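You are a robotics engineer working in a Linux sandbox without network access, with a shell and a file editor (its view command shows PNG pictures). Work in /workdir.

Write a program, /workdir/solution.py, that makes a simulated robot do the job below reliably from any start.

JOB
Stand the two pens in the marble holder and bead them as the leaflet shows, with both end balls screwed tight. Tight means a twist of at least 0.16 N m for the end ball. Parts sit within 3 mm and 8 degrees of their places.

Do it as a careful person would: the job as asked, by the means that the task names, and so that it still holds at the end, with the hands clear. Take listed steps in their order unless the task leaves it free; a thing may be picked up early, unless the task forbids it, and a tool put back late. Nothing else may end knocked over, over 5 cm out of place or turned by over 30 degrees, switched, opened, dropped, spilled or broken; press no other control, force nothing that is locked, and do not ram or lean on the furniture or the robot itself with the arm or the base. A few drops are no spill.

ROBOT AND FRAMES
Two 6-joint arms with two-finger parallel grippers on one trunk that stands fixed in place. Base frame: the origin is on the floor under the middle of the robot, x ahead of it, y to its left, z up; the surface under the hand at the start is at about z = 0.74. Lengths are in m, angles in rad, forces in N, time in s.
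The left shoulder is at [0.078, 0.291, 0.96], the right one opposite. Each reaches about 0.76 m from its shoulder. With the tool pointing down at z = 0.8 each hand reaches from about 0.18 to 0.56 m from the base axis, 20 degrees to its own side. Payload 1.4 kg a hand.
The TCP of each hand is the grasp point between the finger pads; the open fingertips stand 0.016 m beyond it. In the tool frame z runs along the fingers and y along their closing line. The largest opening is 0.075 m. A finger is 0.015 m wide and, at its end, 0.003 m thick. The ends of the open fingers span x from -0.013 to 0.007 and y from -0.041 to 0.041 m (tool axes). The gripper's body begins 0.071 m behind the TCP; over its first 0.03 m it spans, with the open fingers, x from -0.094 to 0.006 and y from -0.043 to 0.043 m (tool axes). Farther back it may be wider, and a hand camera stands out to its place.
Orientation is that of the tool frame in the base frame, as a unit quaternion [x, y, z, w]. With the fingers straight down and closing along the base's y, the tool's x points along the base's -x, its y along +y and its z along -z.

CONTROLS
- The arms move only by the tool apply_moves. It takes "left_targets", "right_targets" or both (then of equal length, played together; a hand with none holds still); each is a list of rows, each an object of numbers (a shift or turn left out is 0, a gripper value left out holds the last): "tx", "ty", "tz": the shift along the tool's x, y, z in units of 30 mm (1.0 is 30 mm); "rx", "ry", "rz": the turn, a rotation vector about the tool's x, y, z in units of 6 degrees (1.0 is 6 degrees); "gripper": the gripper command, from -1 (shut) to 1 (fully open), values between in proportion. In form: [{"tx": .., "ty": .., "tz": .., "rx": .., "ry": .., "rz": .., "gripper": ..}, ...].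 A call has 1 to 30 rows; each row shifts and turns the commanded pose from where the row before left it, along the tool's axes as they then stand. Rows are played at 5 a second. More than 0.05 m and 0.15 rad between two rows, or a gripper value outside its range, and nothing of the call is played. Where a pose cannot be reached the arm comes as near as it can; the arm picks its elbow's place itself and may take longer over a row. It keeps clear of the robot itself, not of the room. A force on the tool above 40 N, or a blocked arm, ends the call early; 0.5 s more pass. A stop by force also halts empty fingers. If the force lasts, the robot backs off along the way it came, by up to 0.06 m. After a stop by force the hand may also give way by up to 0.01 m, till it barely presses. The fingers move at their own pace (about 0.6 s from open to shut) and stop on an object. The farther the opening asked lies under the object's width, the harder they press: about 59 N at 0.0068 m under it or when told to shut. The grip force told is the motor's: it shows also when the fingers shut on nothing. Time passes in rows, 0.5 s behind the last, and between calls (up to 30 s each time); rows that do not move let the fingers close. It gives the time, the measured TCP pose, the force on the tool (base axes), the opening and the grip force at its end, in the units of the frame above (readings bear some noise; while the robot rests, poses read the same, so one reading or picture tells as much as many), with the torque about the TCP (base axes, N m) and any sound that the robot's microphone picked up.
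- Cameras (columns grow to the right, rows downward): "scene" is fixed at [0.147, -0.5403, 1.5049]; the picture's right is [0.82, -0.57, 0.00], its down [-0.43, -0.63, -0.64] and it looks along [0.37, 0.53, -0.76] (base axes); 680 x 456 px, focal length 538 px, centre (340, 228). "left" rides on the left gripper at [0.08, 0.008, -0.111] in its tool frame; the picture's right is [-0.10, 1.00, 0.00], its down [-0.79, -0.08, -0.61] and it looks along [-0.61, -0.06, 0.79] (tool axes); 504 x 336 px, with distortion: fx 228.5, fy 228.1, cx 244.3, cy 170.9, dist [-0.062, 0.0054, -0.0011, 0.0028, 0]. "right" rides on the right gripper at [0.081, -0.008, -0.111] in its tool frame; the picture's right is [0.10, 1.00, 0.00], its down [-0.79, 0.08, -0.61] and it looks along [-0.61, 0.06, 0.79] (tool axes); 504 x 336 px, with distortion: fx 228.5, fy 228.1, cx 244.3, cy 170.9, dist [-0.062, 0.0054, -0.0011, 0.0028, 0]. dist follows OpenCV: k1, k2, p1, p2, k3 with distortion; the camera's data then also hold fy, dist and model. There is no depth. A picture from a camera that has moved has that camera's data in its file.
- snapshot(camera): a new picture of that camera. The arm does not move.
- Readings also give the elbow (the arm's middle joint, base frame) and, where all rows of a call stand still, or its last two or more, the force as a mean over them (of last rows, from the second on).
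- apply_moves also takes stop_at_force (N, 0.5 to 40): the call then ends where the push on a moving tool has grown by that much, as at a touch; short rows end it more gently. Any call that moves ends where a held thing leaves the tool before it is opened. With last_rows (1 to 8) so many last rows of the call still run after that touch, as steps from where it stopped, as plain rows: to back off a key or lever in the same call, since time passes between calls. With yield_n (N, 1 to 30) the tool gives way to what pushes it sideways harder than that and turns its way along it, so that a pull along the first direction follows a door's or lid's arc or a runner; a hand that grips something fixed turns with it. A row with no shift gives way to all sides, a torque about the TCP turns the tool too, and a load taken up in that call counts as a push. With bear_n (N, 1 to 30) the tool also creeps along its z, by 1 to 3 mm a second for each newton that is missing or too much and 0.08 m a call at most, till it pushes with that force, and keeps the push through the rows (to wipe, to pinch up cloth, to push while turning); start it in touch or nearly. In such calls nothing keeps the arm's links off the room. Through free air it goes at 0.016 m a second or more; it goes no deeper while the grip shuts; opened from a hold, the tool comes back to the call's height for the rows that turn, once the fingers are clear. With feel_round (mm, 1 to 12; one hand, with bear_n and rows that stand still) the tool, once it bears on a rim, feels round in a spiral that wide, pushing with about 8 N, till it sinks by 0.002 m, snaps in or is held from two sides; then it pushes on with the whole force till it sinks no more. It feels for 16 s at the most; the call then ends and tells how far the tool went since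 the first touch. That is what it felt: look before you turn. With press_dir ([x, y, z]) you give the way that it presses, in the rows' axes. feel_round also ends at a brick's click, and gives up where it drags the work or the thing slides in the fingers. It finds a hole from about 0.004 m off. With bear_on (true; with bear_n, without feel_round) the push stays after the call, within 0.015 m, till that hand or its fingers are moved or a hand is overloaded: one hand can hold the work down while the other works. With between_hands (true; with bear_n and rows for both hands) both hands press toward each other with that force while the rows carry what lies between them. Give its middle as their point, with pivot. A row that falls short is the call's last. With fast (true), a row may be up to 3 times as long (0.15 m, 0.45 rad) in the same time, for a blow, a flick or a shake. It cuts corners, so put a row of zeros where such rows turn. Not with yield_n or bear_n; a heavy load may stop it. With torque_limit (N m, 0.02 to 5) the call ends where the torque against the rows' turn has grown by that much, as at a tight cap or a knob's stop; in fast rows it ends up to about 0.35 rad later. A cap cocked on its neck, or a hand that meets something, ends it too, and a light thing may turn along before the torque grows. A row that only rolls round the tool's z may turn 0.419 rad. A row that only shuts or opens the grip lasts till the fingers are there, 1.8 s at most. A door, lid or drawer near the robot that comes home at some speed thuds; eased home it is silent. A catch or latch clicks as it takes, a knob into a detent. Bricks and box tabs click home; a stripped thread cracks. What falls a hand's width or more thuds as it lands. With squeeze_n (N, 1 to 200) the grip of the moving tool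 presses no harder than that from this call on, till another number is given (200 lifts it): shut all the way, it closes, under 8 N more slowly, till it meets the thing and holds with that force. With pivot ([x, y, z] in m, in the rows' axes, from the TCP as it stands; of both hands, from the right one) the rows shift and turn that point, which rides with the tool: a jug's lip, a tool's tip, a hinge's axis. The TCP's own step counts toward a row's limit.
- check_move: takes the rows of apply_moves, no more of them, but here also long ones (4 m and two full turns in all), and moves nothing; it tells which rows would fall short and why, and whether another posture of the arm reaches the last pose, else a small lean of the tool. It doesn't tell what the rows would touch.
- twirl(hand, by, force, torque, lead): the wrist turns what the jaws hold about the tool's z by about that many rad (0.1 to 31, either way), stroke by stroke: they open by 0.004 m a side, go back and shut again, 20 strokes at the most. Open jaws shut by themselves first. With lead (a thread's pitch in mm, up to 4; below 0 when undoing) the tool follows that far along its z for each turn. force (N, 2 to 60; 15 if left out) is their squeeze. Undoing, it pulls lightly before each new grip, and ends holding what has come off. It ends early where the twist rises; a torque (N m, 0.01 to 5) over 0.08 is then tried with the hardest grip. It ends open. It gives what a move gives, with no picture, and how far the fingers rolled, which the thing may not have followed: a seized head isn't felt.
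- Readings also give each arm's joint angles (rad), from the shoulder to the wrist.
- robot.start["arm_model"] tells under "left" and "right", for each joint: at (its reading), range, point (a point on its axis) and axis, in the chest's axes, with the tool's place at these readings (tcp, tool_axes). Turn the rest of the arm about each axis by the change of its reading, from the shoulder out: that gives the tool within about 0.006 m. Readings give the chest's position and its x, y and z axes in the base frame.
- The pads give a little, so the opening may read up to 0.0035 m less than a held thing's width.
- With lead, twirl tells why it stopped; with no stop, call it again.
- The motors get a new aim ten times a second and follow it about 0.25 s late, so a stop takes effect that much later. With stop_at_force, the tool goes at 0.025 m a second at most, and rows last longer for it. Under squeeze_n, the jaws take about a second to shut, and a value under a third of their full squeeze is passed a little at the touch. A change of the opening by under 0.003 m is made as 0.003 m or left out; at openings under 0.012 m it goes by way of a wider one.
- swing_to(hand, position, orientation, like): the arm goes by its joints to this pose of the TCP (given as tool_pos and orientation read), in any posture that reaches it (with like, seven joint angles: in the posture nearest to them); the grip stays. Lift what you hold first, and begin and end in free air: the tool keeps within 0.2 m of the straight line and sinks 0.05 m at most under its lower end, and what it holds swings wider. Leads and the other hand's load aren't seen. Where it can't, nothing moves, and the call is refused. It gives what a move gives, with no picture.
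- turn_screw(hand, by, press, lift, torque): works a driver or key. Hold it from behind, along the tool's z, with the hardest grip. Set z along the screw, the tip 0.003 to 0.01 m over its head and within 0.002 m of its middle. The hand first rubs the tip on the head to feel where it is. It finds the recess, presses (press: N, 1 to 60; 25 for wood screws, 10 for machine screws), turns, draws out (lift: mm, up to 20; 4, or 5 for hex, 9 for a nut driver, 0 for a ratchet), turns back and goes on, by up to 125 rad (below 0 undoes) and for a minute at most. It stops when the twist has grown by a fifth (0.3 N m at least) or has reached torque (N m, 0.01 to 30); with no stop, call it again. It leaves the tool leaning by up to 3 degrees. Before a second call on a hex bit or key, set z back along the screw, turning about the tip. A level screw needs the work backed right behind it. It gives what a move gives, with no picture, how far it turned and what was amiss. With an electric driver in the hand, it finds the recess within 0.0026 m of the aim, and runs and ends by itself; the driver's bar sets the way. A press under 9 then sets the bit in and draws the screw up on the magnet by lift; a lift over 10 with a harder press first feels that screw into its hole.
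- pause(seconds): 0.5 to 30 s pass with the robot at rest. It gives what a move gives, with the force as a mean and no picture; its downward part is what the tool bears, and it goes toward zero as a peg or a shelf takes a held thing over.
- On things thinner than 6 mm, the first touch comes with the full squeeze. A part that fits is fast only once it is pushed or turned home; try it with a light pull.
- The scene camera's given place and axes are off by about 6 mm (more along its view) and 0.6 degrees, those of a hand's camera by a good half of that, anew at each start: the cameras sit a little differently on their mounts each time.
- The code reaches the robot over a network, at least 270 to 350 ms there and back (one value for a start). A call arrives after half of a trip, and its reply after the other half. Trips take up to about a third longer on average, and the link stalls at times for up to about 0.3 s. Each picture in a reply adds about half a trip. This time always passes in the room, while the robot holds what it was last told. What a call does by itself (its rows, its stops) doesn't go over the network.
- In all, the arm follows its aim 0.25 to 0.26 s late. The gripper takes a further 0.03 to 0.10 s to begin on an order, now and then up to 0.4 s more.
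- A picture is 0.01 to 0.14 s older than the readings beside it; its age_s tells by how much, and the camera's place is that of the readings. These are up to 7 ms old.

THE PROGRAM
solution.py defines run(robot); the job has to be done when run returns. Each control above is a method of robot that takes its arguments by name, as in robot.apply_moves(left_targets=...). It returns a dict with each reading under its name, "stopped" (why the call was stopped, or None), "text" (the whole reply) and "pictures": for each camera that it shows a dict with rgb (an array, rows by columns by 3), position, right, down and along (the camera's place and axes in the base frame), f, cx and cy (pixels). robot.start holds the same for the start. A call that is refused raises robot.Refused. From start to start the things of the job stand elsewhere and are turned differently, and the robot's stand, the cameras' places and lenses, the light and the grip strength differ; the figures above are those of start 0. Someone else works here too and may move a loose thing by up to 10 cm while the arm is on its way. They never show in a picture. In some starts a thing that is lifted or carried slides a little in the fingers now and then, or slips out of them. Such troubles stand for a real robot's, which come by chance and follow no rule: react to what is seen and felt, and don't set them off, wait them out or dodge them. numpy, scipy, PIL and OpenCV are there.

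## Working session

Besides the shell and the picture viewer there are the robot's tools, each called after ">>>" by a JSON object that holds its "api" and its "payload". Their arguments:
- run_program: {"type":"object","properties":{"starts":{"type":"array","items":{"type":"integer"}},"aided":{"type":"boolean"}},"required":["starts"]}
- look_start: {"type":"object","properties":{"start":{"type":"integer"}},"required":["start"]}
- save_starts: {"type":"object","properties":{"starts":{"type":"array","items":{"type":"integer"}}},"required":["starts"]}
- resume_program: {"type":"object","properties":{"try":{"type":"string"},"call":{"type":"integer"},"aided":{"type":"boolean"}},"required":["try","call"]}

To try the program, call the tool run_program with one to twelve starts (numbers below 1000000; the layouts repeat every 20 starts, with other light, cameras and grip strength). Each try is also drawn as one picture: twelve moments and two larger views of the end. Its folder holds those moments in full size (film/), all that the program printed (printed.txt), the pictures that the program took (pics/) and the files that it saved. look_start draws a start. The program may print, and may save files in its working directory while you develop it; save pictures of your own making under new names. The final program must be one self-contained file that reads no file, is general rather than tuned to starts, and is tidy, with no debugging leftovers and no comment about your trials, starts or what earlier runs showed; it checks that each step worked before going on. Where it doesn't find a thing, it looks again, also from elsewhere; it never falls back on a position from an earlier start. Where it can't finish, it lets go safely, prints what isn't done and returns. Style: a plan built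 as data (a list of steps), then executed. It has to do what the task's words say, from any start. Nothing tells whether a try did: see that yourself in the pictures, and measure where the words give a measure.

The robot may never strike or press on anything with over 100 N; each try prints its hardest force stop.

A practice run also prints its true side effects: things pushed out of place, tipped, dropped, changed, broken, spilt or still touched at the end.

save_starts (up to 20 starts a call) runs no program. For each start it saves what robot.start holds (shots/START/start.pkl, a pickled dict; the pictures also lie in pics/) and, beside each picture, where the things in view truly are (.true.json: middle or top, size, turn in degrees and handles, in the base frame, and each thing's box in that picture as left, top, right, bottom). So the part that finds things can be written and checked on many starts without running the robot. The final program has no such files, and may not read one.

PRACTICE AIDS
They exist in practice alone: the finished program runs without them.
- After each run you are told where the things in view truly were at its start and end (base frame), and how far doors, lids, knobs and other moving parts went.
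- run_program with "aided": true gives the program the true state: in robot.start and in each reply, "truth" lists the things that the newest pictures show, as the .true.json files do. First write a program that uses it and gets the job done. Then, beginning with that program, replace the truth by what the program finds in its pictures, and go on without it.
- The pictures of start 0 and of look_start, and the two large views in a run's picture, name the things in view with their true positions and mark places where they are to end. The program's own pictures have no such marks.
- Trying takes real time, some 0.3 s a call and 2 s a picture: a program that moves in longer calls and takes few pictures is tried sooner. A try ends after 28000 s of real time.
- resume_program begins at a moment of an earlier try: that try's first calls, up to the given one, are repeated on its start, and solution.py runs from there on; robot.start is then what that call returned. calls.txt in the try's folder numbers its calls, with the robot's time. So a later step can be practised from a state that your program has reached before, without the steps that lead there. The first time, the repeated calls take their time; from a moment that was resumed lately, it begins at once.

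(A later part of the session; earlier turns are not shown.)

```bash
cd /workdir/dev; grep -n CHECKPOINT ../runs/047_start142/notes.txt | head -22 | tr '\n' ';'; echo; cat ../src/p5_plan.py
```

```text
1:0 0 CHECKPOINT 0 cpu 0;12:44 79 CHECKPOINT 1 cpu 25;15:47 108 CHECKPOINT 2 cpu 25;17:47 108 CHECKPOINT 3 cpu 25;19:47 108 CHECKPOINT 4 cpu 26;21:47 108 CHECKPOINT 5 cpu 33;34:76 174 CHECKPOINT 6 cpu 34;47:106 236 CHECKPOINT 7 cpu 36;75:148 310 CHECKPOINT 8 cpu 38;113:201 396 CHECKPOINT 9 cpu 40;129:239 465 CHECKPOINT 10 cpu 43;152:281 535 CHECKPOINT 11 cpu 45;178:323 602 CHECKPOINT 12 cpu 47;214:409 767 CHECKPOINT 13 cpu 56;229:444 832 CHECKPOINT 14 cpu 58;249:482 905 CHECKPOINT 15 cpu 61;284:539 1009 CHECKPOINT 16 cpu 65;329:605 1109 CHECKPOINT 17 cpu 69;387:821 1620 CHECKPOINT 18 cpu 76;496:954 1789 CHECKPOINT 19 cpu 81;555:1190 2287 CHECKPOINT 20 cpu 85;


# ----------------------------------------------------------------------------------------------
# Choosing poses
# ----------------------------------------------------------------------------------------------

HEADINGS, PITCHES = degrees_from(-180, 170, 10), degrees_from(-35, 50, 5)
ROD_IN_SIGHT = np.radians(-11)  # at a lower pitch, a held bead hides the rod from the hand's camera

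# Poses of the left hand (x, y, z, then heading, pitch and roll in degrees); the right one mirrors them.
PARKED = (0.27, 0.40, 1.05, 10, 30, 0)
SURVEY = [(0.39, 0.29, 0.95, 5, 22, 0), (0.39, 0.32, 0.94, -70, 20, -5), (0.42, 0.08, 0.93, -105, 0, 15),
          (0.38, -0.04, 0.93, -45, 10, 0), (0.38, -0.02, 0.95, 0, 25, -5), (0.21, -0.07, 0.92, 10, 5, 5),
          (0.23, 0.13, 0.98, 10, 25, -5), (0.35, 0.12, 0.92, 55, -10, -20), (0.28, 0.07, 0.92, 5, 35, -20),
          (0.30, 0.28, 0.92, -45, -10, 25)]
UNKNOWN_TABLE = Box(np.array([0.5, 0.0, TABLE]), (0.35, 0.6, 0.12))

HOVER, NEAR = 0.06, 0.022
PEN_GRIP, PEN_OPENING, PEN_PITCHES = 0.033, 0.024, degrees_from(65, 85, 10)
PEN_HANG = PEN_GRIP - PEN_TIP
NOMINAL_SPOT = np.array([0.0, 0.0, 0.011])
BALL_SPOT, BALL_OPENING = np.array([-0.001, 0.0, 0.009]), 0.027
BARREL_SPOT, BARREL_OPENING, HOLD_PITCHES = np.array([-0.001, 0.0, 0.0115]), 0.026, degrees_from(66, 74, 4)
LONGEST_STROKE, SHORTEST_STROKE = np.radians(130), np.radians(35)
HANDY, HOLDER_SHIFT = np.array([0.34, 0.0, TABLE]), 0.03


def posture(arm, x, y, z, heading, pitch, roll):
    axes = attitude(*np.radians([-arm.side * heading, pitch, -arm.side * roll]))
    return arm.joints_for(np.array([x, -arm.side * y, z]), axes)[0]


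def rises(*heights):
    return np.array(heights)[:, None, None] * UP


def lift_from(place):
    """Shifts of a tool from where it grips a lying thing up to where it hovers."""
    return np.array([0, 0.005, NEAR, HOVER])[:, None, None] * way_up(place)


def approach(axes, length):
    """Shifts of a tool from where it grips back along its fingers."""
    return -np.array([0, 0.002, length / 2, length])[:, None, None] * axes[..., 2]


def bead_spot(pitch, height, shift):
    """Where in the tool frame to hold a bead whose middle is that high above the fingers' floor."""
    x = -0.001 + 0.003 * np.sin(pitch) + shift
    corner = np.where(pitch > 0, 0.006, -0.007)
    depth = (height - 0.0018 - (corner - x) * np.sin(pitch)) / np.cos(pitch)
    return np.stack([x, 0 * x, 0.016 - np.minimum(depth, 0.007)], -1)


def barrel_grip(pitch):
    """Where along a standing pen to hold it, so that the fingers stay under the lowest bead."""
    return -0.017 + 0.043 * (pitch - HOLD_PITCHES[0])


def bead_opening(name):
    return KINDS[name].width + 0.009


def upright_attitudes(axes, axis):
    """The tool attitudes in which a thing, gripped with these axes, has its axis upright."""
    lean = np.cross(axis, UP)
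    righted = turn(unit(lean) * np.arctan2(norm(lean), axis[2])) @ axes
    return turn(HEADINGS[:, None] * UP) @ righted


def pen_rating(axes, ways):
    """A held pen is best watched along the closing line of the fingers, and a little from above."""
    return 3 * dot(ways, np.cross(axes[:, 1], UP))**2 + 3 * (ways[:, 2] - 0.45)**2


def bead_rating(axes, ways):
    """A held bead is best watched from the side and a little from the front, past the finger."""
    ahead = np.cross(axes[:, 1], UP)
    azimuth = np.arccos(np.clip(dot(unit(ways * [1, 1, 0]), ahead), -1, 1))
    return 2 * np.minimum((azimuth - 0.95)**2, 0.15 + (azimuth - 1.9)**2) + 3 * (ways[:, 2] - 0.15)**2


def longest_run(flags):
    """The first index and the length of the longest unbroken run of true flags."""
    edges = np.flatnonzero(np.diff(np.r_[0, flags, 0])).reshape(-1, 2)
    return max(((first, last - first) for first, last in edges), key=lambda run: run[1], default=(0, 0))


@dataclass
class Grasp:
    """How an arm takes a thing: the tool's axes, the gripped spot in the tool frame, the opening."""
    arm: Arm
    axes: np.ndarray
    spot: np.ndarray
    opening: float
    cost: float

    def tool_at(self, point):
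        """Where the TCP is when the gripped spot is at this point."""
        return point - self.axes @ self.spot


@dataclass
class Screwing:
    """One hand's hold on a pen's barrel, and the stroke of the other one on the end ball."""
    hold: Grasp
    turner: Arm
    pitch: float
    headings: np.ndarray
    cost: float


@dataclass
class HolderShift:
    """A grasp, whose spot is the holder's middle, and the pose to which the holder is to be drawn."""
    grasp: Grasp
    pose: np.ndarray
    cost: float


def cheapest(options):
    """The option that costs least, or None if none can be done."""
    return min((option for option in options if np.isfinite(option.cost)),
               key=lambda option: option.cost, default=None)


class Planner:
    """Tries out many poses of a hand and picks those with most room to limits and obstacles."""

    def __init__(self, motion, scene):
        self.motion, self.scene, self.arms = motion, scene, motion.arms
        self.begin_anew()

    def begin_anew(self):
        """Forget the postures that led to trouble, and the leeway given where nothing was in reach."""
        self.shunned, self.leeway = {arm: [] for arm in self.arms}, 0.0

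    def costs(self, arm, points, axes, shifts, opening, obstacles):
        """For each tool pose a cost, infinite if it can't be taken at all of the shifts.

        The first shift may nearly touch; room at the second is rewarded. The other arm is parked.
        Postures like those in which something has just gone wrong cost more.
        """
        q, slack = arm.joints_for(points + shifts, axes)
        slack, other = slack.min(0), self.motion.other(arm)
        cost = np.full(len(axes), np.inf)
        free = np.flatnonzero(slack > 0.06)
        for part in np.array_split(free, len(free) // 60 + 1) if len(free) else ():
            room = arm.clearance(q[:, part], opening, obstacles)
            own = arm.self_clearance(q[:, part], opening, other, posture(other, *PARKED)).min(0)
            lack = np.maximum(np.maximum(0.0005 - room.min(0), 0.002 - own), 0)
            cost[part] = np.where(lack > self.leeway, np.inf,
                                  2 * np.maximum(0.35 - slack[part], 0) + 3000 * np.maximum(0.015 - own, 0)**2
                                  + 150 * np.maximum(0.006 - room[1], 0) + 400 * lack)
        return cost + sum(0.6 * np.exp(-(norm(q[0] - bad) / 0.4)**2) for bad in self.shunned[arm])

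    def table_grasps(self, arm, bead, place):
        """Grasps for a bead at a place, each with the index of its pitch."""
        heading, index, shift = grid(HEADINGS + heading_of(bead.axis), range(len(PITCHES)), [0, -0.0035, 0.0025])
        pitch = PITCHES[index]
        axes, opening = attitude(heading, pitch), bead_opening(bead.name)
        floor = self.scene.floor_at(place)
        spots = bead_spot(pitch, place[2] - (BOARD_TOP if floor == PEG_SHOULDER else floor), shift)
        cost = np.where(spots[:, 2] < 0.0148, 0, np.inf)
        for tried in (shift == 0, shift != 0):
            tried &= np.isfinite(cost)
            cost[tried] = self.costs(arm, place - dot(axes, spots[:, None])[tried], axes[tried],
                                     lift_from(place), opening + 0.001, self.scene.obstacles(bead))
            if np.isfinite(cost[tried]).sum() > 60:
                cost[shift != 0] = np.inf
        eyes = place + NEAR * way_up(place) + dot(axes, (arm.mount()[0] - spots)[:, None])
        cost += 0.5 * np.any([box.hides(place, eyes) for box in self.scene.screens()], 0)
        cost += 100 * np.maximum(spots[:, 2] - 0.012, 0) + 0.4 * (pitch - 0.3)**2 + 200 * np.abs(shift)
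        return [(Grasp(arm, axes[i], spots[i], opening, cost[i]), index[i]) for i in np.flatnonzero(np.isfinite(cost))]

    def picks(self, bead):
        return [grasp for arm in self.arms for grasp, _ in self.table_grasps(arm, bead, bead.middle)]

    def picking_cost(self, bead):
        return min((grasp.cost for grasp in self.picks(bead)), default=np.inf)

    def threading_costs(self, arm, pen, name, axes, spot=NOMINAL_SPOT):
        """The costs of tool attitudes for lowering a bead onto a standing pen."""
        top = pen.at(ROD_END) + KINDS[name].foot * UP
        depth = pen.lowering(name)
        return self.costs(arm, top - axes @ spot, axes, rises(-depth, 0.002 - depth, 0.0, 0.03),
                          bead_opening(name), self.scene.obstacles(pen))

    def threading_pitches(self, pen, name):
        """For each arm and pitch, the cost of threading; less where there is a choice of headings."""
        costs = {}
        for arm in self.arms:
            cost = self.threading_costs(arm, pen, name, attitude(*grid(HEADINGS, PITCHES)))
            cost = np.sort(cost.reshape(len(HEADINGS), -1), 0)
            costs[arm] = np.where(PITCHES > ROD_IN_SIGHT, cost[0] + 0.1 * np.minimum(cost[1:8], 1).sum(0), np.inf)
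        return costs

    def bead_grasp(self, bead, place, threading):
        """A grasp of an upright bead with which it can be threaded, given the costs of that."""
        return cheapest(replace(grasp, cost=grasp.cost + later[index])
                        for arm, later in threading.items() if np.isfinite(later).any()
                        for grasp, index in self.table_grasps(arm, bead, place))

    def free_places(self, near, room, but):
        """Places on the bare table with room round them, handiest first."""
        points = area_grid(TABLE, np.array([[0.26, -0.3], [0.5, 0.3]]), 0.02).reshape(-1, 3)
        gap = np.min([box.distance(points + 0.008 * UP) for box in self.scene.obstacles(but)], 0)
        cost = norm((points - HANDY) * [2, 1, 1]) + 0.3 * norm(points - near) - 3 * np.minimum(gap, 0.06)
        free = self.scene.on_table(points, 0.06) & (gap > room)
        return points[free][np.argsort(cost[free])]

    def transfer(self, bead, threading):
        """How to pick a bead up and where and how to set it down so that it is easier to thread.

        If it can't be stood upright in one go, it is laid so that this can be done next.
        """
        picks, upright, best = self.picks(bead), replace(bead, axis=UP), (np.inf,)
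        with self.scene.without(bead):
            for spot in self.free_places(bead.middle, 0.025, None)[:48:4] if picks else ():
                place = spot + (bead.kind.foot + 0.001) * UP
                later = self.bead_grasp(upright, place, threading)
                for arm in self.arms if later else ():
                    own = [grasp for grasp in picks if grasp.arm is arm]
                    puts = [grasp for grasp, _ in self.table_grasps(arm, upright, place)] if own else []
                    if puts:
                        best = min(best, self.best_pair(bead, own, puts, place, later.cost), key=lambda b: b[0])
                if best[0] < 1.5:
                    break
        return best[1:] if np.isfinite(best[0]) else None

    @staticmethod
    def best_pair(bead, picks, puts, place, later):
        """The pick and the put, out of these, that leave a bead most nearly upright."""
        held = np.array([bead.axis @ grasp.axes for grasp in picks])
        axes = np.einsum("pij,gj->gpi", np.array([grasp.axes for grasp in puts]), held)
        tilt = np.arccos(np.clip(np.abs(axes[..., 2]) if bead.kind.mirrored else axes[..., 2], -1, 1))
        crosswise = np.abs(np.cross(unit((place - picks[0].arm.base) * [1, 1, 0]), axes)[..., 2])
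        cost = np.where(tilt < 0.22, 4 * tilt, 5 + 2 * crosswise + 8 * np.abs(tilt - np.arccos(bead.axis[2])))
        cost += np.add.outer([grasp.cost for grasp in picks], [grasp.cost for grasp in puts]) / 2 + later / 2
        i, k = np.unravel_index(np.argmin(cost), cost.shape)
        return cost[i, k], picks[i], puts[k], place

    def pen_grasps(self, arm, pen):
        """Grasps of a lying pen's rod, with which it stands upright at one of the pens' pitches."""
        spin, pitch, depth = grid(HEADINGS, PEN_PITCHES, [0.011, 0.007, 0.003])
        axes = frame_along(pen.axis) @ attitude(spin, pitch)
        spots = np.stack([-0.001 + 0 * depth, 0 * depth, 0.016 - depth], -1)
        cost = self.costs(arm, pen.at(PEN_GRIP) - dot(axes, spots[:, None]), axes,
                          lift_from(pen.at(PEN_GRIP)), PEN_OPENING, self.scene.obstacles(pen))
        cost += 60 * (0.011 - depth) + np.abs(axes[:, 2, 1]) + np.abs(pitch - PEN_PITCHES[1])
        return [(Grasp(arm, axes[i], spots[i], PEN_OPENING, cost[i]), pitch[i])
                for i in np.flatnonzero(np.isfinite(cost))]

    def insertion_costs(self, arm, hole, axes, spot=NOMINAL_SPOT):
        """The costs of tool attitudes for standing a pen in a hole and drawing the hand back."""
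        grip = self.scene.hole(hole) + (STANDING + PEN_GRIP - HOLDER_TOP) * UP
        shifts = np.concatenate([approach(axes, 0.03), np.broadcast_to(rises(0.075), (1, len(axes), 3))])
        return self.costs(arm, grip - axes @ spot, axes, shifts, PEN_OPENING, self.scene.obstacles())

    def pen_grasp(self, pen, hole):
        options = []
        for arm in self.arms:
            later = self.insertion_costs(arm, hole, attitude(*grid(HEADINGS, PEN_PITCHES)))
            later = dict(zip(PEN_PITCHES, later.reshape(len(HEADINGS), -1).min(0)))
            options += [replace(grasp, cost=grasp.cost + later[pitch]) for grasp, pitch in self.pen_grasps(arm, pen)]
        return cheapest(options)

    def screwing(self, pen):
        """The hold on a standing pen's barrel that leaves the other hand the longest stroke."""
        options, obstacles = [], self.scene.obstacles(pen)
        headings, pitches = degrees_from(-180, 175, 5), degrees_from(0, 60, 10)
        turning, (heading, slope) = attitude(*grid(headings, pitches)), grid(HEADINGS, HOLD_PITCHES)
        holding, along = attitude(heading, slope), barrel_grip(slope)
        ball, barrel = pen.at(BALL_LOOSE) - turning @ BALL_SPOT, pen.at(along[:, None]) - holding @ BARREL_SPOT
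        for arm in self.arms:
            other = self.motion.other(arm)
            holds = self.costs(other, barrel, holding, approach(holding, 0.045), BARREL_OPENING, obstacles)
            holds += 3 * (HOLD_PITCHES.max() - slope)
            turns = self.costs(arm, ball, turning, rises(-0.004, -0.002, 0.03), BALL_OPENING, obstacles)
            able = np.flatnonzero(turns < 0.9)
            q = arm.joints_for(ball[able], turning[able])[0]
            for i in np.argsort(holds)[:min(30, np.isfinite(holds).sum()) if len(able) else 0]:
                free = np.zeros(len(turning), bool)
                free[able] = arm.self_clearance(q, BALL_OPENING, other, other.joints_for(barrel[i], holding[i])[0],
                                                2 * BARREL_RADIUS) > 0.001
                hold = Grasp(other, holding[i], BARREL_SPOT, BARREL_OPENING, holds[i])
                for k, pitch in enumerate(pitches):
                    first, count = longest_run(free[k::len(pitches)])
                    spare = max(count - 1 - int(LONGEST_STROKE / np.radians(5)), 0)
                    run = slice(first + spare // 2, first + count - (spare + 1) // 2)
                    if count and np.ptp(headings[run]) > SHORTEST_STROKE:
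                        cost = (hold.cost + 0.5 * pitch + 3 / np.ptp(headings[run]) - 0.02 * spare
                                + turns[k::len(pitches)][run].mean())
                        options.append(Screwing(hold, arm, pitch, headings[run][::-1], cost))
        return cheapest(options)

    def screwing_cost(self, pose):
        """How hard it will be to screw on both end balls with the holder at this pose."""
        with self.scene.finished(pose):
            return max(plan.cost if plan else np.inf for plan in map(self.screwing, self.scene.pens.values()))

    def holder_shift(self):
        """A grasp across the holder and a pose close by at which the hands get at the pens better."""
        scene, now = self.scene, self.scene.holder_pose()
        obstacles = scene.obstacles(scene.holder, *(pen for pen in scene.pens.values() if pen.hole))
        side, pitch, along = grid([0, np.pi], degrees_from(-20, 70, 10), [0, -0.025, 0.025, -0.05, 0.05])
        axes = attitude(now[2] + side, pitch)
        spots = 0.01 * UP + along[:, None] * level(now[2])
        foot = np.stack(grid(np.linspace(-1, 1, 14), np.linspace(-1, 1, 7), [0]), -1) * HOLDER_HALF
        options = []
        for way, spin in zip(*grid(degrees_from(-60, 60, 30), degrees_from(-16, 16, 16))):
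            shift = HOLDER_SHIFT * level(heading_of(HANDY - scene.holder.middle) + way)
            pose = now + np.r_[shift[:2], spin]
            swept = np.vstack([(now + share * (pose - now)) * [1, 1, 0] + [0, 0, TABLE + 0.008]
                               + foot @ turn((now[2] + share * spin) * UP).T for share in (0.5, 1)])
            if min(box.distance(swept).min() for box in obstacles) < 0.006 or not scene.on_table(swept, 0).all():
                continue
            later, change = self.screwing_cost(pose), turn(spin * UP)
            for arm in self.arms:
                cost = later + 10 * np.abs(along) + 0.4 * (pitch - 0.3)**2 + sum(
                    self.costs(arm, scene.holder.middle + moved + spots @ skew.T, skew @ axes,
                               lift_from(scene.holder.middle), FULLY_OPEN, scene.obstacles(scene.holder)) / 2
                    for moved, skew in ((0, np.eye(3)), (shift, change)))
                i = np.argmin(cost)
                options.append(HolderShift(Grasp(arm, axes[i], -spots[i] @ axes[i], FULLY_OPEN, 0), pose, cost[i]))
        return cheapest(options)

    def viewpoints(self, arm, target, distances, pitches, ups, sides):
        """Free postures whose camera shows a target that far above the picture's middle, and their eyes."""
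        heading, pitch, distance, up, side = grid(degrees_from(-150, 150, 15), np.radians(pitches), distances,
                                                  np.radians(ups), np.radians(sides))
        wanted = (up > 0.1) | (np.abs(side) < 0.2)
        axes, rays = attitude(heading, pitch)[wanted], unit(np.c_[np.tan(side), -np.tan(up), 1 + 0 * up])[wanted]
        point, lens = arm.mount()
        eyes = target - dot(axes, (rays @ lens.T)[:, None]) * distance[wanted, None]
        q, slack = arm.joints_for(eyes - axes @ point, axes)
        free = np.flatnonzero(slack > 0.12)
        obstacles = self.scene.obstacles() + self.scene.keep_out
        free = free[arm.clearance(q[free], FULLY_OPEN, obstacles) > 0.018] if len(free) else free
        return q[free], eyes[free]

    def outlooks(self, target, distance, elevation, earlier, screens):
        """Arms and postures for a look down at a target from a side not yet tried, best first."""
        options = []
        for arm in self.arms:
            q, eyes = self.viewpoints(arm, target, distance * np.array([1, 1.25, 1.6, 2.1]),
                                      [-25, -10, 5, 20, 35, 50], [10, 24], [-22, 0, 22])
            ways = unit(eyes - target)
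            cost = (2 * np.log(norm(eyes - target) / distance) + 2 * (np.arcsin(ways[:, 2]) - elevation)**2
                    + 0.1 * norm(q - arm.q) + sum(2 * np.exp(-norm(ways - way) / 0.5) for way in earlier)
                    + 2 * bool(len(arm.load)))
            for box in screens:
                cost += 10 * box.hides(target + 0.004 * UP, eyes)
            other = self.motion.other(arm)
            best = np.argsort(cost)[:40]
            best = best[arm.self_clearance(q[best], FULLY_OPEN, other, posture(other, *PARKED)) > 0.01]
            options += [(cost[i], arm, q[i]) for i in best[:3]]
        return [option[1:] for option in sorted(options, key=lambda option: option[0])]

    def watched(self, grasp, attitudes, costs, place, target, rating):
        """The best attitude for holding a thing at a place, and some postures for watching the target.

        rating(axes, ways) tells how badly a hand in that attitude is seen from those directions.
        """
        arm, other = grasp.arm, self.motion.other(grasp.arm)
        q, eyes = self.viewpoints(other, target, [0.18, 0.2, 0.23, 0.27, 0.32], range(0, 81, 10), [3, 12], [-5, 5])
        ways = unit(eyes - target)
        in_line = np.abs(unit(ways * [1, 1, 0]) @ self.scene.holder.axes[:, 0]) > 0.93
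        plain = 8 * (norm(eyes - target) - 0.18) + in_line + sum(
            3 * box.hides(target, eyes) for box in self.scene.screens() if box.distance(target) > 0.02)
        options = []
        for i in np.argsort(costs)[:np.isfinite(costs).sum()]:
            working = place - attitudes[i] @ grasp.spot + rises(-0.035, -0.012, 0.01, 0.03)[:, 0]
            working = arm.joints_for(working, attitudes[i])[0]
            cost = costs[i] + plain + rating(attitudes[i], ways)
            middles, radii = arm.balls(arm.true_chain(working.mean(0)), arm.width)
            for middle, radius in zip(middles[radii > 0.0105], radii[radii > 0.0105]):
                cost += 5 * Box(middle, (0, 0, 0), radius=0.8 * radius).hides(target, eyes)
            options.append((costs[i] + 9, i, []))
            order = np.argsort(cost)[:np.count_nonzero(cost < min(options)[0] + 0.3)]
            for part in np.array_split(order, len(order) // 60 + 1) if len(order) else ():
                free = part[np.min([other.self_clearance(q[part], FULLY_OPEN, arm, at) for at in working], 0) > 0.01]
                if len(free):
                    options.append((cost[free[0]], i, free[:4]))
                    break
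        if not options:
            raise NoRoom(f"the {arm.name} hand cannot get there the way it holds the part")
        _, best, posts = min(options)
        note("watched", _, costs[best], np.degrees(heading_of(attitudes[best][:, 1])) - 90, len(posts))
        return attitudes[best], q[posts]
```

```bash
cd /workdir/dev; cat ../src/p6_look.py; cat t23.py
```

```text
# ----------------------------------------------------------------------------------------------
# Looking
# ----------------------------------------------------------------------------------------------


class Observer:
    """Takes pictures, and keeps the calibration and the scene up to date with them."""

    def __init__(self, robot):
        self.motion = Motion(robot)
        self.arms = self.motion.arms
        self.calibration = Calibration(self.arms)
        self.scene = Scene(self.calibration)
        self.planner = Planner(self.motion, self.scene)
        self.last_seen = HANDY

    def obstacles(self, *but):
        return self.scene.obstacles(*but) if self.scene.table else [UNKNOWN_TABLE]

    def route(self, arm, q):
        """A path to a posture that, if it can, also stays out of where a moved thing may be."""
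        path = self.motion.route(arm, q, self.obstacles(), self.scene.keep_out) if self.scene.keep_out else None
        return self.motion.route(arm, q, self.obstacles()) if path is None else path

    def go(self, arm, q, pace=FAST):
        path = self.route(arm, q)
        if path is None:
            raise Trouble(f"the {arm.name} arm has no clear way")
        self.motion.follow(arm, path, pace)

    def park(self, arm):
        q = posture(arm, *PARKED)
        if np.abs(q - arm.q).max() > 0.08:
            self.go(arm, q)

    def open_wide(self, arm):
        if arm.width < FULLY_OPEN - 0.005 and not len(arm.load):
            self.motion.grip(arm, FULLY_OPEN)

    def snap(self, arm):
        picture = self.motion.call("snapshot", camera=arm.name)["pictures"][arm.name]
        arm.note_mount(picture)
        self.calibration.views.append(View(arm, self.motion.other(arm), picture))
        return self.calibration.views[-1]

    def look(self, arm, *but):
        """Take a picture and refine the calibration with the lying beads that it shows."""
        view = self.snap(arm)
        for bead in self.scene.beads:
            if bead not in but:
                self.scene.sight(view, bead, 0.004)
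        self.calibration.adjust()
        return view

    def look_at(self, target, distance, elevation=1.0, earlier=(), *but):
        """A picture of a place from above, from another side than the earlier pictures."""
        ways = [unit(view.eye - target) for view in earlier]
        for arm, q in self.planner.outlooks(target, distance, elevation, ways, self.scene.screens(*but)):
            self.park(self.motion.other(arm))
            path = self.route(arm, q)
            if path is not None:
                with suppress(FallsShort):
                    self.motion.follow(arm, path, FAST)
                self.open_wide(arm)
                return self.look(arm, *but)
        raise Trouble("no camera can be brought to look there")

    def survey(self):
        """Look over the table with both cameras, calibrate the arms and find what is there."""
        for arm in self.arms[::-1]:
            self.park(arm)
        views = []
        for arm in self.arms:
            own = []
            for pose in SURVEY:
                self.go(arm, posture(arm, *pose))
                own.append(self.snap(arm))
            self.park(arm)
            views += own
        self.make_sense_of(views)

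    def make_sense_of(self, views):
        scene, calibration = self.scene, self.calibration
        for arm in self.arms:
            own = [view for view in views if view.arm is arm]
            arm.error[:] = 0
            arm.error[LENS_SHIFT] = arm.expected_error[LENS_SHIFT] = fit_mount(own)
            for view in own:
                view.place()
            arm.table_tone += table_tone(own)
        scene.pens, calibration.marks = {}, []
        calibration.bootstrap(views)
        for _ in range(2):
            scene.beads, calibration.marks = [], []
            scene.find_holder(views)
            scene.find_furnishing(views)
            for name in PEN_TONES:
                if name not in scene.pens:
                    scene.find_pen(name, views)
            scene.find_beads(views, [name for name, kind in KINDS.items() for _ in range(kind.wanted)])
            miss = calibration.adjust(4)
        note("survey", miss, len(scene.beads))
        if miss > 1.5 or len(scene.beads) < 8:
            scene.table = None
            raise Trouble("the pictures of the table do not agree")

    def tidy_up(self):
        for view in self.calibration.views:
            view.forget()

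    def look_round(self, target, distance, count, *but):
        views = []
        for _ in range(count):
            views.append(self.look_at(target, distance, 1.0, views, *but))
        return views

    def search(self, near, find):
        """Look round a place, then over the whole table, till find(views, area) has a result to give."""
        everywhere = np.stack(grid([0.3, 0.5], [-0.28, -0.06, 0.16, 0.34], [TABLE]), -1)
        for place in [near] + sorted(everywhere, key=lambda place: norm(place - near)):
            self.tidy_up()
            try:
                views = self.look_round(np.r_[place[:2], TABLE], 0.3, 3)
            except Trouble:
                continue
            found = find(views, place[:2] + np.array([[-0.17], [0.17]]))
            if found:
                return found
        raise Trouble("it is nowhere to be seen")

    def check_holder(self):
        """Look where the holder is, keeping clear of wherever it may be. Tells if it has been moved."""
        scene, old = self.scene, self.scene.holder
        tall = any(pen.hole for pen in scene.pens.values())
        scene.keep_out = [Box(old.middle, (0.12, 0.09, 0.14 if tall else 0.02), old.axes, 0.02)
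                          if old else UNKNOWN_TABLE]
        try:
            pose = scene.track_holder(self.look_at(old.middle + HOLDER_HALF[2] * UP, 0.26), 0.39) if old else None
            if pose is None:
                self.search(old.middle if old else HANDY, scene.find_holder)
            else:
                scene.set_holder(pose)
        finally:
            scene.keep_out = []
        return not old or np.abs(scene.holder.distance(old.corners())).max() > 0.005

    def confirm(self, pen, camera):
        """Whether a pen is seen standing with its newest part, by this camera or else from elsewhere."""
        views = [self.snap(camera)]
        while True:
            screens = self.scene.screens(pen)
            shares = pen_tints(views[-1], pen, screens)
            bare = bool(pen.beads) and pen.beads[-1] != "end ball" and bare_rod_fit(views[-1], pen, screens) > 0.28
            note("confirm", views[-1].arm.name, shares, bare)
            if shares[-1] > 0.6 and np.nanmean(shares) > 0.6 and not bare:
                return True
            if len(views) == 4:
                return False
            if len(views) == 1:
                self.check_holder()
            views.append(self.look_at(pen.at(pen.stack_top()), 0.2, 0.4, views, pen))

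    def locate_pen(self, name):
        """Look closely at a lying pen, and search for it if it is not where it was."""
        scene = self.scene
        near = scene.pens[name].at(-0.02) if name in scene.pens else self.last_seen
        for _ in range(3):
            if name in scene.pens:
                near = scene.pens[name].at(-0.02)
                views = self.look_round(near, 0.22, 2)
                if scene.find_pen(name, views, near[:2] + np.array([[-0.08], [0.08]]), scene.pens.pop(name).axis):
                    return scene.pens[name]
            self.search(near, lambda views, area: scene.find_pen(name, views, area))
        raise Trouble(f"the {name} pen cannot be made out")

    def examine(self, bead):
        """Look closely at a lying bead for its place and its axis. False if it is not there."""
        scene, views, fit = self.scene, [], None
        bead.mark = scene.new_mark(bead.middle)
        for elevation in (1.15, 0.7, 1.3, 0.9):
            views.append(self.look_at(bead.middle, 0.18, elevation, views, bead))
            if scene.sight(views[-1], bead, 0.008):
                self.calibration.adjust()
            if len(views) - len(bead.mark.sightings) > 1:
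                break
            fit = scene.fit_axis(bead, views) if len(bead.mark.sightings) > 1 else None
            if fit and fit[2] > 0.02:
                break
        if not fit:
            return False
        bead.mark.sightings.clear()
        bead.mark, bead.axis = scene.new_mark(fit[0]), fit[1]
        for view in views:
            scene.sight(view, bead, 0.002)
        self.calibration.adjust()
        note("examined", bead.name, bead.middle, bead.axis, fit[2], len(views))
        return True

    def locate_bead(self, name, wanted_at):
        """The lying bead of this kind nearest to a place, closely looked at. It is searched for if need be."""
        scene = self.scene
        bead = min((bead for bead in scene.beads if bead.name == name),
                   key=lambda bead: norm(bead.middle - wanted_at), default=None)
        if bead:
            if self.examine(bead):
                return bead
            scene.beads.remove(bead)
            self.last_seen = bead.middle
        return self.search_bead(name)

    def search_bead(self, name):
        """Search for a bead of this kind that is not among the known ones."""
        scene = self.scene
        scene.decoys = []
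        for _ in range(4):
            bead, = self.search(self.last_seen, lambda views, area: scene.find_beads(views, [name], area))
            if self.examine(bead):
                return bead
            scene.beads.remove(bead)
            scene.decoys += bead.boxes()
        raise Trouble(f"the {name} cannot be made out")
from t16 import *
import prog; prog.note=lambda *a:None
for run in RUNS[int(sys.argv[1])::2]:
    O=surveyed(run); S=O.scene; P=O.planner; t0=time.time(); out=[]
    left=1 if S.holder.axes[1,0]>0 else -1
    for nm,h in(('gold',left),('purple',-left)): S.pens[nm].hole=h; S.pens[nm].beads=['pink round']*4+['end ball']; S.set_holder(S.holder_pose())
    for pen in S.pens.values():
        s=P.screwing(pen); out.append('%s p%d %d..%d hold %d c%.1f'%(s.turner.name[0],*np.degrees([s.pitch,s.headings[0],s.headings[-1],heading_of(s.hold.axes[:,2])]),s.cost) if s else 'NONE')
    for pen in S.pens.values(): pen.beads=pen.beads[:2]
    for b in S.beads:
        if b.name in('black disc','red hexagon','blue round'): continue
        th=P.threading_pitches(S.pens['purple' if b.name.split()[0] in 'teal yellow brown orange' else 'gold'],b.name)
        if not P.bead_grasp(b,b.middle,th):
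            t=P.transfer(b,th)
            out.append(b.name+(' T%s%.1f'%(t[0].arm.name[0],t[0].cost) if t else ' STUCK'))
    print(run[-2:],len(S.beads),' | '.join(out),'t%.1f'%(time.time()-t0))
```

```bash
cd /workdir/dev; cat ../src/p7_hands.py
```

```text
# ----------------------------------------------------------------------------------------------
# Handling
# ----------------------------------------------------------------------------------------------

GENTLE, FULL = 25, 200
GAP, TEST_PULL, OVER_BALL = 0.008, 0.02, 0.028
TIGHT = 0.18

# Where to aim, one try after the other, beside the place that the pictures give: ahead and to the side.
NUDGES = [(0, 0), (0, 0), (1, 0), (-1, 0), (0, 1), (0, -1), (0, 0), (1.5, 0), (-1.5, 0)]


class Hands(Observer):
    """The skills: picking up, putting down, standing a pen, threading and screwing."""

    def __init__(self, robot):
        super().__init__(robot)
        self.held = self.grasp = self.origin = None

    def hold(self, thing, grasp):
        """Note what a hand holds now, as balls in its tool frame."""
        self.held, self.grasp = thing, grasp
        if isinstance(thing, Pen):
            along = np.linspace(PEN_TIP + 0.004, ROD_END, 14)[:, None] - PEN_GRIP
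            grasp.arm.load = np.c_[grasp.spot + along * thing.axis @ grasp.axes, [0.006] * len(along)]
        else:
            grasp.arm.load = np.r_[grasp.spot, thing.kind.foot][None]

    def held_pose(self):
        """Where the gripped spot is now, and the axis of the held thing."""
        tcp, axes = self.grasp.arm.pose()
        return tcp + axes @ self.grasp.spot, axes @ self.grasp.axes.T @ self.held.axis

    def release(self):
        self.last_seen = self.held_pose()[0]
        self.motion.grip(self.grasp.arm, self.grasp.opening)
        self.held, self.grasp.arm.load = None, np.zeros((0, 4))

    def still_held(self):
        width = 2 * ROD_RADIUS if isinstance(self.held, Pen) else self.held.kind.width
        return max(width - 0.006, 0.0012) < self.grasp.arm.width < width + 0.002

    def check_grip(self):
        """Raise if the thing is not between the fingers, or has slipped out."""
        if not self.still_held():
            name, arm = self.held.name, self.grasp.arm
            note("width", arm.width * 1e3)
            self.release()
            raise Trouble(f"the {arm.name} hand does not hold the {name}")

    def lift(self, arm, height):
        point = arm.pose()[0]
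        self.motion.slide(arm, point + min(0.015, height) * way_up(point), touch=25)
        self.motion.slide(arm, point + height * way_up(point), pace=STEADY)

    def withdraw(self, arm):
        """Free a hand from close quarters: back along its fingers if they lie flat and are empty, else up."""
        loaded = len(arm.load) > 0
        if not loaded and arm.squeeze > 5:
            self.motion.grip(arm, min(arm.width + 0.014, FULLY_OPEN))
        if arm.clearance(arm.q, arm.width, self.obstacles()) < 0.015:
            point, axes = arm.pose()
            way = -axes[:, 2] if axes[2, 2] > -0.55 and not loaded else way_up(point)
            steps = point + np.arange(0.01, 0.065, 0.01)[:, None] * way
            reachable = np.cumprod(arm.joints_for(steps, axes)[1] > 0.02).sum()
            if reachable:
                self.motion.slide(arm, steps[reachable - 1], touch=20)

    def descend(self, arm, point, axes, touch, pace=SLOW, within=np.inf):
        """Go down to a pose, or till something is touched. Gives how far above it the tool ends.

        The joints' friction holds it back and can feign a touch, so within a height it goes on as long
        as it gains ground.
        """
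        short = (arm.pose()[0] - point)[2]
        while True:
            self.motion.slide(arm, point, axes, pace, touch)
            before, short = short, (arm.pose()[0] - point)[2]
            if not 0.002 < short < min(before - 0.001, within):
                return short

    def reach_for(self, grasp, point, sighted):
        """Bring the open hand round a spot of a lying thing. sighted(view) gives the spot anew, or None."""
        arm, motion, up = grasp.arm, self.motion, way_up(point)
        self.park(motion.other(arm))
        motion.grip(arm, grasp.opening)
        self.go(arm, arm.joints_for(grasp.tool_at(point) + HOVER * up, grasp.axes)[0])
        for height in (HOVER, NEAR):
            motion.slide(arm, grasp.tool_at(point) + height * up, grasp.axes, touch=20)
            found = sighted(self.snap(arm))
            point = point if found is None else found
        motion.settle(arm, grasp.tool_at(point) + NEAR * up, 0.001)
        if self.descend(arm, grasp.tool_at(point), grasp.axes, 12) > 0.003:
            raise Trouble("the fingers met something on the way down")
        motion.settle(arm, grasp.tool_at(point), 0.0008)
        tcp, axes = arm.pose()
        self.origin = axes, point
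        return replace(grasp, axes=axes, spot=(point - tcp) @ axes * [1, 0, 1])

    def pick_bead(self, bead, grasp):
        def sighted(view):
            if not self.scene.outline_in_sight(view, bead):
                return None
            if not self.scene.sight(view, bead, 0.005):
                raise Trouble(f"the {bead.name} is no longer where it was")
            self.calibration.adjust()
            ray = view.axes @ bead.mark.sightings[-1][1]
            return view.eye + ray * dot(ray, bead.middle - view.eye)

        grasp = self.reach_for(grasp, bead.middle, sighted)
        for squeeze in (GENTLE, FULL):
            self.motion.grip(grasp.arm, 0, squeeze)
        self.scene.beads.remove(bead)
        self.hold(bead, grasp)
        self.lift(grasp.arm, HOVER)
        self.check_grip()
        note("picked", bead.name, grasp.arm.name, grasp.spot * 1e3, grasp.arm.width * 1e3)

    def pick_pen(self, pen, grasp):
        views = []

        def sighted(view):
            views.append(view)
            fit = self.scene.fit_pen(pen, views, 0.001)
            note("pen fit", fit)
            if fit < 0.2 and view.shows(pen.middle, self.scene.screens()):
                raise Trouble(f"the {pen.name} pen is no longer where it was")
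            return pen.at(PEN_GRIP)

        grasp = self.reach_for(grasp, pen.at(PEN_GRIP), sighted)
        self.motion.grip(grasp.arm, 0, FULL)
        del self.scene.pens[pen.name]
        self.hold(pen, grasp)
        self.lift(grasp.arm, HOVER)
        self.check_grip()
        note("picked", pen.name, grasp.arm.name, grasp.spot * 1e3, grasp.arm.width * 1e3)

    def put_down(self, axes, place):
        """Set the held thing down, with the gripped spot at about this place."""
        arm, thing = self.grasp.arm, self.held
        point = place - axes @ self.grasp.spot
        self.park(self.motion.other(arm))
        self.go(arm, arm.joints_for(point + HOVER * way_up(place), axes)[0], STEADY)
        self.check_grip()
        self.motion.slide(arm, point + 0.008 * way_up(place), axes)
        self.descend(arm, point - 0.002 * UP, axes, 7, CREEP)
        middle, axis = self.held_pose()
        self.release()
        self.lift(arm, HOVER)
        if isinstance(thing, Pen):
            self.scene.pens[thing.name] = Pen(thing.name, middle - PEN_GRIP * axis, axis)
        else:
            self.scene.add_bead(thing.name, middle)

    def shift_holder(self, shift):
        """Grip the holder across its width and draw it over the table to a new pose."""
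        scene, arm = self.scene, shift.grasp.arm

        def sighted(view):
            pose = scene.track_holder(view)
            return None if pose is None else np.r_[pose[:2], scene.holder.middle[2]]

        grasp = self.reach_for(shift.grasp, scene.holder.middle, sighted)
        self.motion.grip(arm, 0, FULL)
        if abs(arm.width - 2 * HOLDER_HALF[1]) > 0.005:
            raise Trouble(f"the {arm.name} hand missed the holder")
        axes = turn((shift.pose - scene.holder_pose())[2] * UP) @ grasp.axes
        scene.set_holder(shift.pose)
        self.motion.slide(arm, scene.holder.middle - axes @ grasp.spot + 0.002 * UP, axes, CREEP)
        self.motion.grip(arm, FULLY_OPEN)
        self.lift(arm, HOVER)

    def line_up(self, axes, point, cameras, offset, tolerance):
        """Where the tool has to be to have the held thing over its target, starting from a guess.

        offset(view) tells how far across the view the target lies from the thing, or gives None.
        """
        arm = self.grasp.arm
        for _ in range(3):
            self.motion.slide(arm, point, axes)
            self.motion.settle(arm, point, 0.0012)
            tcp, views = arm.pose()[0], [self.snap(camera) for camera in cameras]
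            seen = [(sideways(view, self.held_pose()[0]), offset(view)) for view in views]
            seen = [(side, shift + dot(side, tcp - point)) for side, shift in seen if shift is not None]
            if not seen:
                raise Trouble("the target is not where it was")
            sides, shifts = map(np.array, zip(*seen))
            point = point + np.linalg.solve(sides.T @ sides + 0.02 * np.eye(3), sides.T @ shifts)
            note("line up", (point - tcp) * 1e3)
            if norm((point - tcp)[:2]) < tolerance:
                break
        return point

    def tries(self, axes, point, cameras, offset, step):
        """Line the held thing up anew for each try, and give where to aim and how hard to touch."""
        ways = np.array([np.cross(axes[:, 1], UP), axes[:, 1] * [1, 1, 0]])
        for number, nudge in enumerate(NUDGES):
            point = self.line_up(axes, point, cameras, offset, step)
            yield point + step * (nudge @ ways), 7 + 0.7 * number

    def take_positions(self, target, axes, posts):
        """Bring the held thing high over its target and post the other hand. Gives the cameras to use."""
        arm, other = self.grasp.arm, self.motion.other(self.grasp.arm)
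        self.park(other)
        self.go(arm, arm.joints_for(target - axes @ self.grasp.spot, axes)[0], STEADY)
        self.check_grip()
        for post in posts:
            path = self.route(other, post)
            if path is not None:
                with suppress(FallsShort):
                    self.motion.follow(other, path, FAST)
                self.open_wide(other)
                return [arm, other]
        note("NO POST")
        return [arm]

    def bring_pen_over(self, side):
        """Hold the pen upright over a hole, whichever way it has turned in the fingers."""
        arm, hole = self.grasp.arm, self.scene.hole(side)
        for _ in range(3):
            attitudes = upright_attitudes(self.grasp.axes, self.held.axis)
            load, arm.load = arm.load, arm.load[:0]
            costs = self.planner.insertion_costs(arm, side, attitudes, self.grasp.spot)
            arm.load = load
            axes, posts = self.planner.watched(self.grasp, attitudes, costs, hole + (PEN_HANG + GAP) * UP,
                                              hole + 0.03 * UP, pen_rating)
            watch = self.take_positions(hole + (PEN_HANG + 0.03) * UP, axes, posts)
            axis, fit = fit_held_pen(self.snap(watch[-1]), self.held.name, *self.held_pose(), arm.pose()[1][:, 1])
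            note("held pen", axis, fit)
            if fit < 0.2:
                raise Trouble(f"the {self.held.name} pen cannot be made out in the hand")
            self.hold(replace(self.held, axis=axis), replace(self.grasp, axes=arm.pose()[1]))
            if axis[2] > np.cos(0.05):
                return axes, watch
        raise Trouble(f"the {self.held.name} pen keeps turning in the fingers")

    def insert_pen(self, side):
        """Stand the held pen in a hole. Gives an arm whose camera has it in sight."""
        axes, watch = self.bring_pen_over(side)
        scene, pen, grasp, arm, length = self.scene, self.held, self.grasp, self.grasp.arm, PEN_HANG

        def offset(view):
            spot, axis = self.held_pose()
            shift, fit = fit_lean(view, Pen(pen.name, spot - PEN_GRIP * axis, axis), PEN_TIP, [], 0.012)
            pose = scene.track_holder(view)
            note("pen", view.arm.name, shift * 1e3, fit)
            if pose is None or fit < 0.2:
                return None
            hole = np.r_[pose[:2], 0] + side * HOLE_OFFSET * level(pose[2])
            return dot(hole - spot + length * axis, sideways(view, spot)) - shift

        guess = scene.hole(side) + GAP * UP + length * pen.axis - axes @ grasp.spot
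        for point, touch in self.tries(axes, guess, watch[1:], offset, 0.003):
            self.motion.settle(arm, point, 0.001)
            short = self.descend(arm, point - (GAP + HOLE_DEPTH) * pen.axis, axes, touch + 3, within=HOLE_DEPTH - 0.004)
            note("inserted", short * 1e3, arm.force)
            if short < 0.015 or not self.still_held():
                break
            self.lift(arm, point[2] - arm.pose()[0][2])
        else:
            raise Trouble(f"the {pen.name} pen does not go into its hole")
        self.release()
        scene.pens[pen.name] = Pen(pen.name, pen.middle, pen.axis, side)
        scene.set_holder(scene.holder_pose())
        self.motion.slide(arm, arm.pose()[0] - 0.035 * axes[:, 2])
        return watch[-1]

    def rod_lean(self, view, pen):
        """How far across a view a pen's rod ends from where it should, and the fit, with a bead held over it."""
        screens = self.scene.screens(pen) + [Box(self.held_pose()[0], (0, 0, 0), radius=0.8 * self.held.kind.foot)]
        shift, fit = fit_lean(view, pen, ROD_END, screens, 0.009)
        note("rod", view.arm.name, shift * 1e3, fit, pen_tints(view, pen, screens))
        return shift, 0 if (pen_tints(view, pen, screens) < 0.4).all() else fit

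    def bring_bead_over(self, pen):
        """Hold the bead over a pen's rod. If that is not plainly where it was, look for the holder first."""
        grasp, name = self.grasp, self.held.name
        attitudes = upright_attitudes(grasp.axes, self.held.axis)
        for looked in (False, True):
            costs = self.planner.threading_costs(grasp.arm, pen, name, attitudes, grasp.spot)
            above = pen.at(ROD_END) + (KINDS[name].foot + GAP) * UP
            axes, posts = self.planner.watched(grasp, attitudes, costs, above, above - 0.025 * UP, bead_rating)
            watch = self.take_positions(above + 0.02 * UP, axes, posts)
            leans = (self.rod_lean(self.snap(camera), pen) for camera in watch)
            if looked or all(abs(shift) < 0.0055 and fit > 0.3 for shift, fit in leans):
                return axes, above, watch
            note("DOUBT")
            self.check_holder()

    def slip_on(self, pen):
        """Lower the held bead or end ball onto a pen's rod. Gives an arm whose camera has it in sight."""
        name, grasp, arm = self.held.name, self.grasp, self.grasp.arm
        axes, above, watch = self.bring_bead_over(pen)

        def offset(view):
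            middle = fit_bead(view, name, *self.held_pose(), 0.004, arm)
            shift, fit = self.rod_lean(view, pen)
            if middle is None or fit < 0.2:
                return None
            return dot(pen.at(ROD_END) - middle, sideways(view, middle)) + shift

        for point, touch in self.tries(axes, above - axes @ grasp.spot, watch, offset, 0.0015):
            self.motion.settle(arm, point - 0.005 * UP)
            note("before", (arm.pose()[0] - point) * 1e3, np.cross(axes[:, 1], UP))
            depth = pen.lowering(name) + 0.003 * (name == "end ball")
            short = self.descend(arm, point - (GAP + depth) * UP, axes, touch, within=depth - 0.004)
            note("lowered", short * 1e3, arm.force, (arm.pose()[0] - point) * 1e3)
            if not self.still_held():
                break
            if self.ball_has_caught(pen, watch) if name == "end ball" else short < depth - 0.007:
                break
        else:
            raise Trouble(f"the {name} does not go onto the rod")
        self.release()
        pen.beads.append(name)
        self.lift(arm, max(above[2] + 0.02 - arm.pose()[0][2], 0.03))
        return watch[-1]

    def ball_has_caught(self, pen, cameras):
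        """Pull lightly at the held end ball. If it has caught on the thread, the pen comes up with it."""
        arm = self.grasp.arm
        low, axes = arm.pose()
        self.motion.slide(arm, low + TEST_PULL * UP)
        raised = replace(pen, middle=pen.middle + (arm.pose()[0] - low)[2] * UP)
        screens = self.scene.screens(pen) + [Box(self.held_pose()[0], (0, 0, 0), radius=0.008)]
        lead = 0
        for view in map(self.snap, cameras):
            lead += np.nansum(pen_tints(view, raised, screens) - pen_tints(view, pen, screens))
            note("pull", view.arm.name, pen_tints(view, raised, screens), pen_tints(view, pen, screens))
        if lead > 0:
            self.descend(arm, low, axes, 7)
        return lead > 0

    def sight_ball(self, ball, arm):
        """Tie the calibration to an end ball on its pen, as this arm's camera sees it now."""
        view = self.snap(arm)
        found = fit_bead(view, ball.name, ball.middle, UP, 0.006)
        if found is not None:
            ball.mark.sightings.append((view, view.ray_to(found), 0.2))
            self.calibration.adjust()
        return found is not None

    def hover(self, plan, middle, heading):
        axes = attitude(heading, plan.pitch)
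        with suppress(FallsShort):
            self.go(plan.turner, plan.turner.joints_for(middle - axes @ BALL_SPOT + OVER_BALL * UP, axes)[0])

    def survey_ball(self, pen, plan, place):
        """Look at a pen's end ball from along the stroke, ending above the stroke's beginning."""
        ball, seen = Bead("end ball", self.scene.new_mark(place)), 0
        for heading in plan.headings[[-1, len(plan.headings) // 2, 0]]:
            self.hover(plan, ball.middle, heading)
            seen += self.sight_ball(ball, plan.turner)
        if seen < 2:
            raise Trouble(f"the {pen.name} pen's end ball is not where it was")
        note("ball at", ball.middle * 1e3, (ball.middle - place) * 1e3)
        return ball

    def hold_barrel(self, pen, plan, ball):
        grasp, arm, motion = plan.hold, plan.hold.arm, self.motion
        along = barrel_grip(np.arccos(-grasp.axes[2, 2]))
        leaning = replace(pen, axis=unit(ball.middle - self.scene.hole(pen.hole)))
        leaning.middle = ball.middle - pen.seats()[-1] * leaning.axis
        point = grasp.tool_at(leaning.at(along))
        motion.grip(arm, grasp.opening)
        self.go(arm, arm.joints_for(point - 0.045 * grasp.axes[:, 2], grasp.axes)[0])
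        motion.slide(arm, point - 0.02 * grasp.axes[:, 2], grasp.axes)
        view = self.snap(arm)
        shift, fit = fit_lean(view, leaning, along, [self.scene.holder], 0.006)
        note("barrel", shift * 1e3, fit)
        if fit < 0.2:
            raise Trouble(f"the {pen.name} pen is not where it was")
        point = point + shift * sideways(view, pen.middle)
        motion.slide(arm, point, grasp.axes, touch=12)
        motion.settle(arm, point)
        motion.grip(arm, 0, FULL)
        note("holding", arm.width * 1e3, arm.force)
        if abs(arm.width - 2 * BARREL_RADIUS) > 0.0025:
            raise Trouble(f"the {arm.name} hand missed the {pen.name} pen's barrel")

    @staticmethod
    def arc(plan, middle, heading):
        """Joints, and their slack, that swing the turning hand round the ball's axis to a heading."""
        arm, centre = plan.turner, plan.headings.mean()
        now = centre + heading_of(arm.pose()[1][:, 1] @ turn((centre + np.pi / 2) * UP))
        axes = attitude(np.linspace(now, heading, int(abs(heading - now) / 0.08) + 2), plan.pitch)
        return arm.joints_for(middle - axes @ BALL_SPOT, axes)

    def stroke(self, plan, middle, end, pace, twist=None):
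        """Swing the turning hand to one end of the stroke. Tells if a twist stopped it."""
        path = self.arc(plan, middle, plan.headings[end])[0]
        return self.motion.follow(plan.turner, path[1:], pace, start=path[0], torque_limit=twist)

    def trim_stroke(self, plan, middle):
        """Shorten the stroke till the arm can make it beside the other one, with a little to spare."""
        self.hover(plan, middle, plan.headings.mean())
        for end, spare in ((0, 0.06), (-1, -0.06)):
            while not all(slack.min() > 0.01 and self.motion.can_follow(plan.turner, path) for path, slack in (
                    self.arc(plan, middle + rise * UP, plan.headings[end] + spare) for rise in (-0.004, OVER_BALL))):
                plan.headings = np.delete(plan.headings, end)
                note("trimmed", end, len(plan.headings))
                if len(plan.headings) < 5:
                    raise Trouble(f"the {plan.turner.name} hand has no room to turn")

    def screw_down(self, pen, plan):
        """Hold a pen's barrel and turn its end ball, stroke by stroke, till it is tight."""
        arm, motion = plan.turner, self.motion
        self.park(plan.hold.arm)
        ball = self.survey_ball(pen, plan, pen.at(pen.seats()[-1]))
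        self.park(arm)
        self.hold_barrel(pen, plan, ball)
        motion.grip(arm, BALL_OPENING)
        self.trim_stroke(plan, ball.middle)
        top = self.survey_ball(pen, plan, ball.middle).middle
        axes = attitude(plan.headings[0], plan.pitch)
        self.descend(arm, top - axes @ BALL_SPOT, axes, 12)
        stops, seat, enough = 0, pen.seats()[-1], max(pen.turns, THREAD_TURNS) + 2
        while stops < 3:
            middle = top - (seat - pen.seats()[-1]) * UP
            motion.slide(arm, middle - axes @ BALL_SPOT, axes)
            motion.settle(arm, middle - arm.pose()[1] @ BALL_SPOT, 0.0008)
            motion.grip(arm, 0, FULL)
            if abs(arm.width - KINDS["end ball"].width + 0.001) > 0.003:
                raise Trouble(f"the {arm.name} hand missed the {pen.name} pen's end ball")
            begun = arm.pose()[1]
            stopped = self.stroke(plan, middle, -1, STEADY, TIGHT)
            turned = norm(turn_vector(arm.pose()[1] @ begun.T))
            stops = stops + 1 if stopped and turned < 0.5 else 0
            pen.turns += turned / (2 * np.pi)
            note("stroke", pen.turns, int(stopped), arm.width * 1e3, arm.squeeze, arm.force, arm.torque[2], plan.hold.arm.width * 1e3)
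            motion.grip(arm, BALL_OPENING)
            if pen.turns > enough:
                raise Trouble(f"the {pen.name} pen's end ball does not get tight")
            self.stroke(plan, middle, 0, FAST)
        if pen.turns < THREAD_TURNS - 1:
            raise Trouble(f"the {pen.name} pen's end ball sticks before it is home")
        self.lift(arm, 0.03)
        self.withdraw(plan.hold.arm)
```

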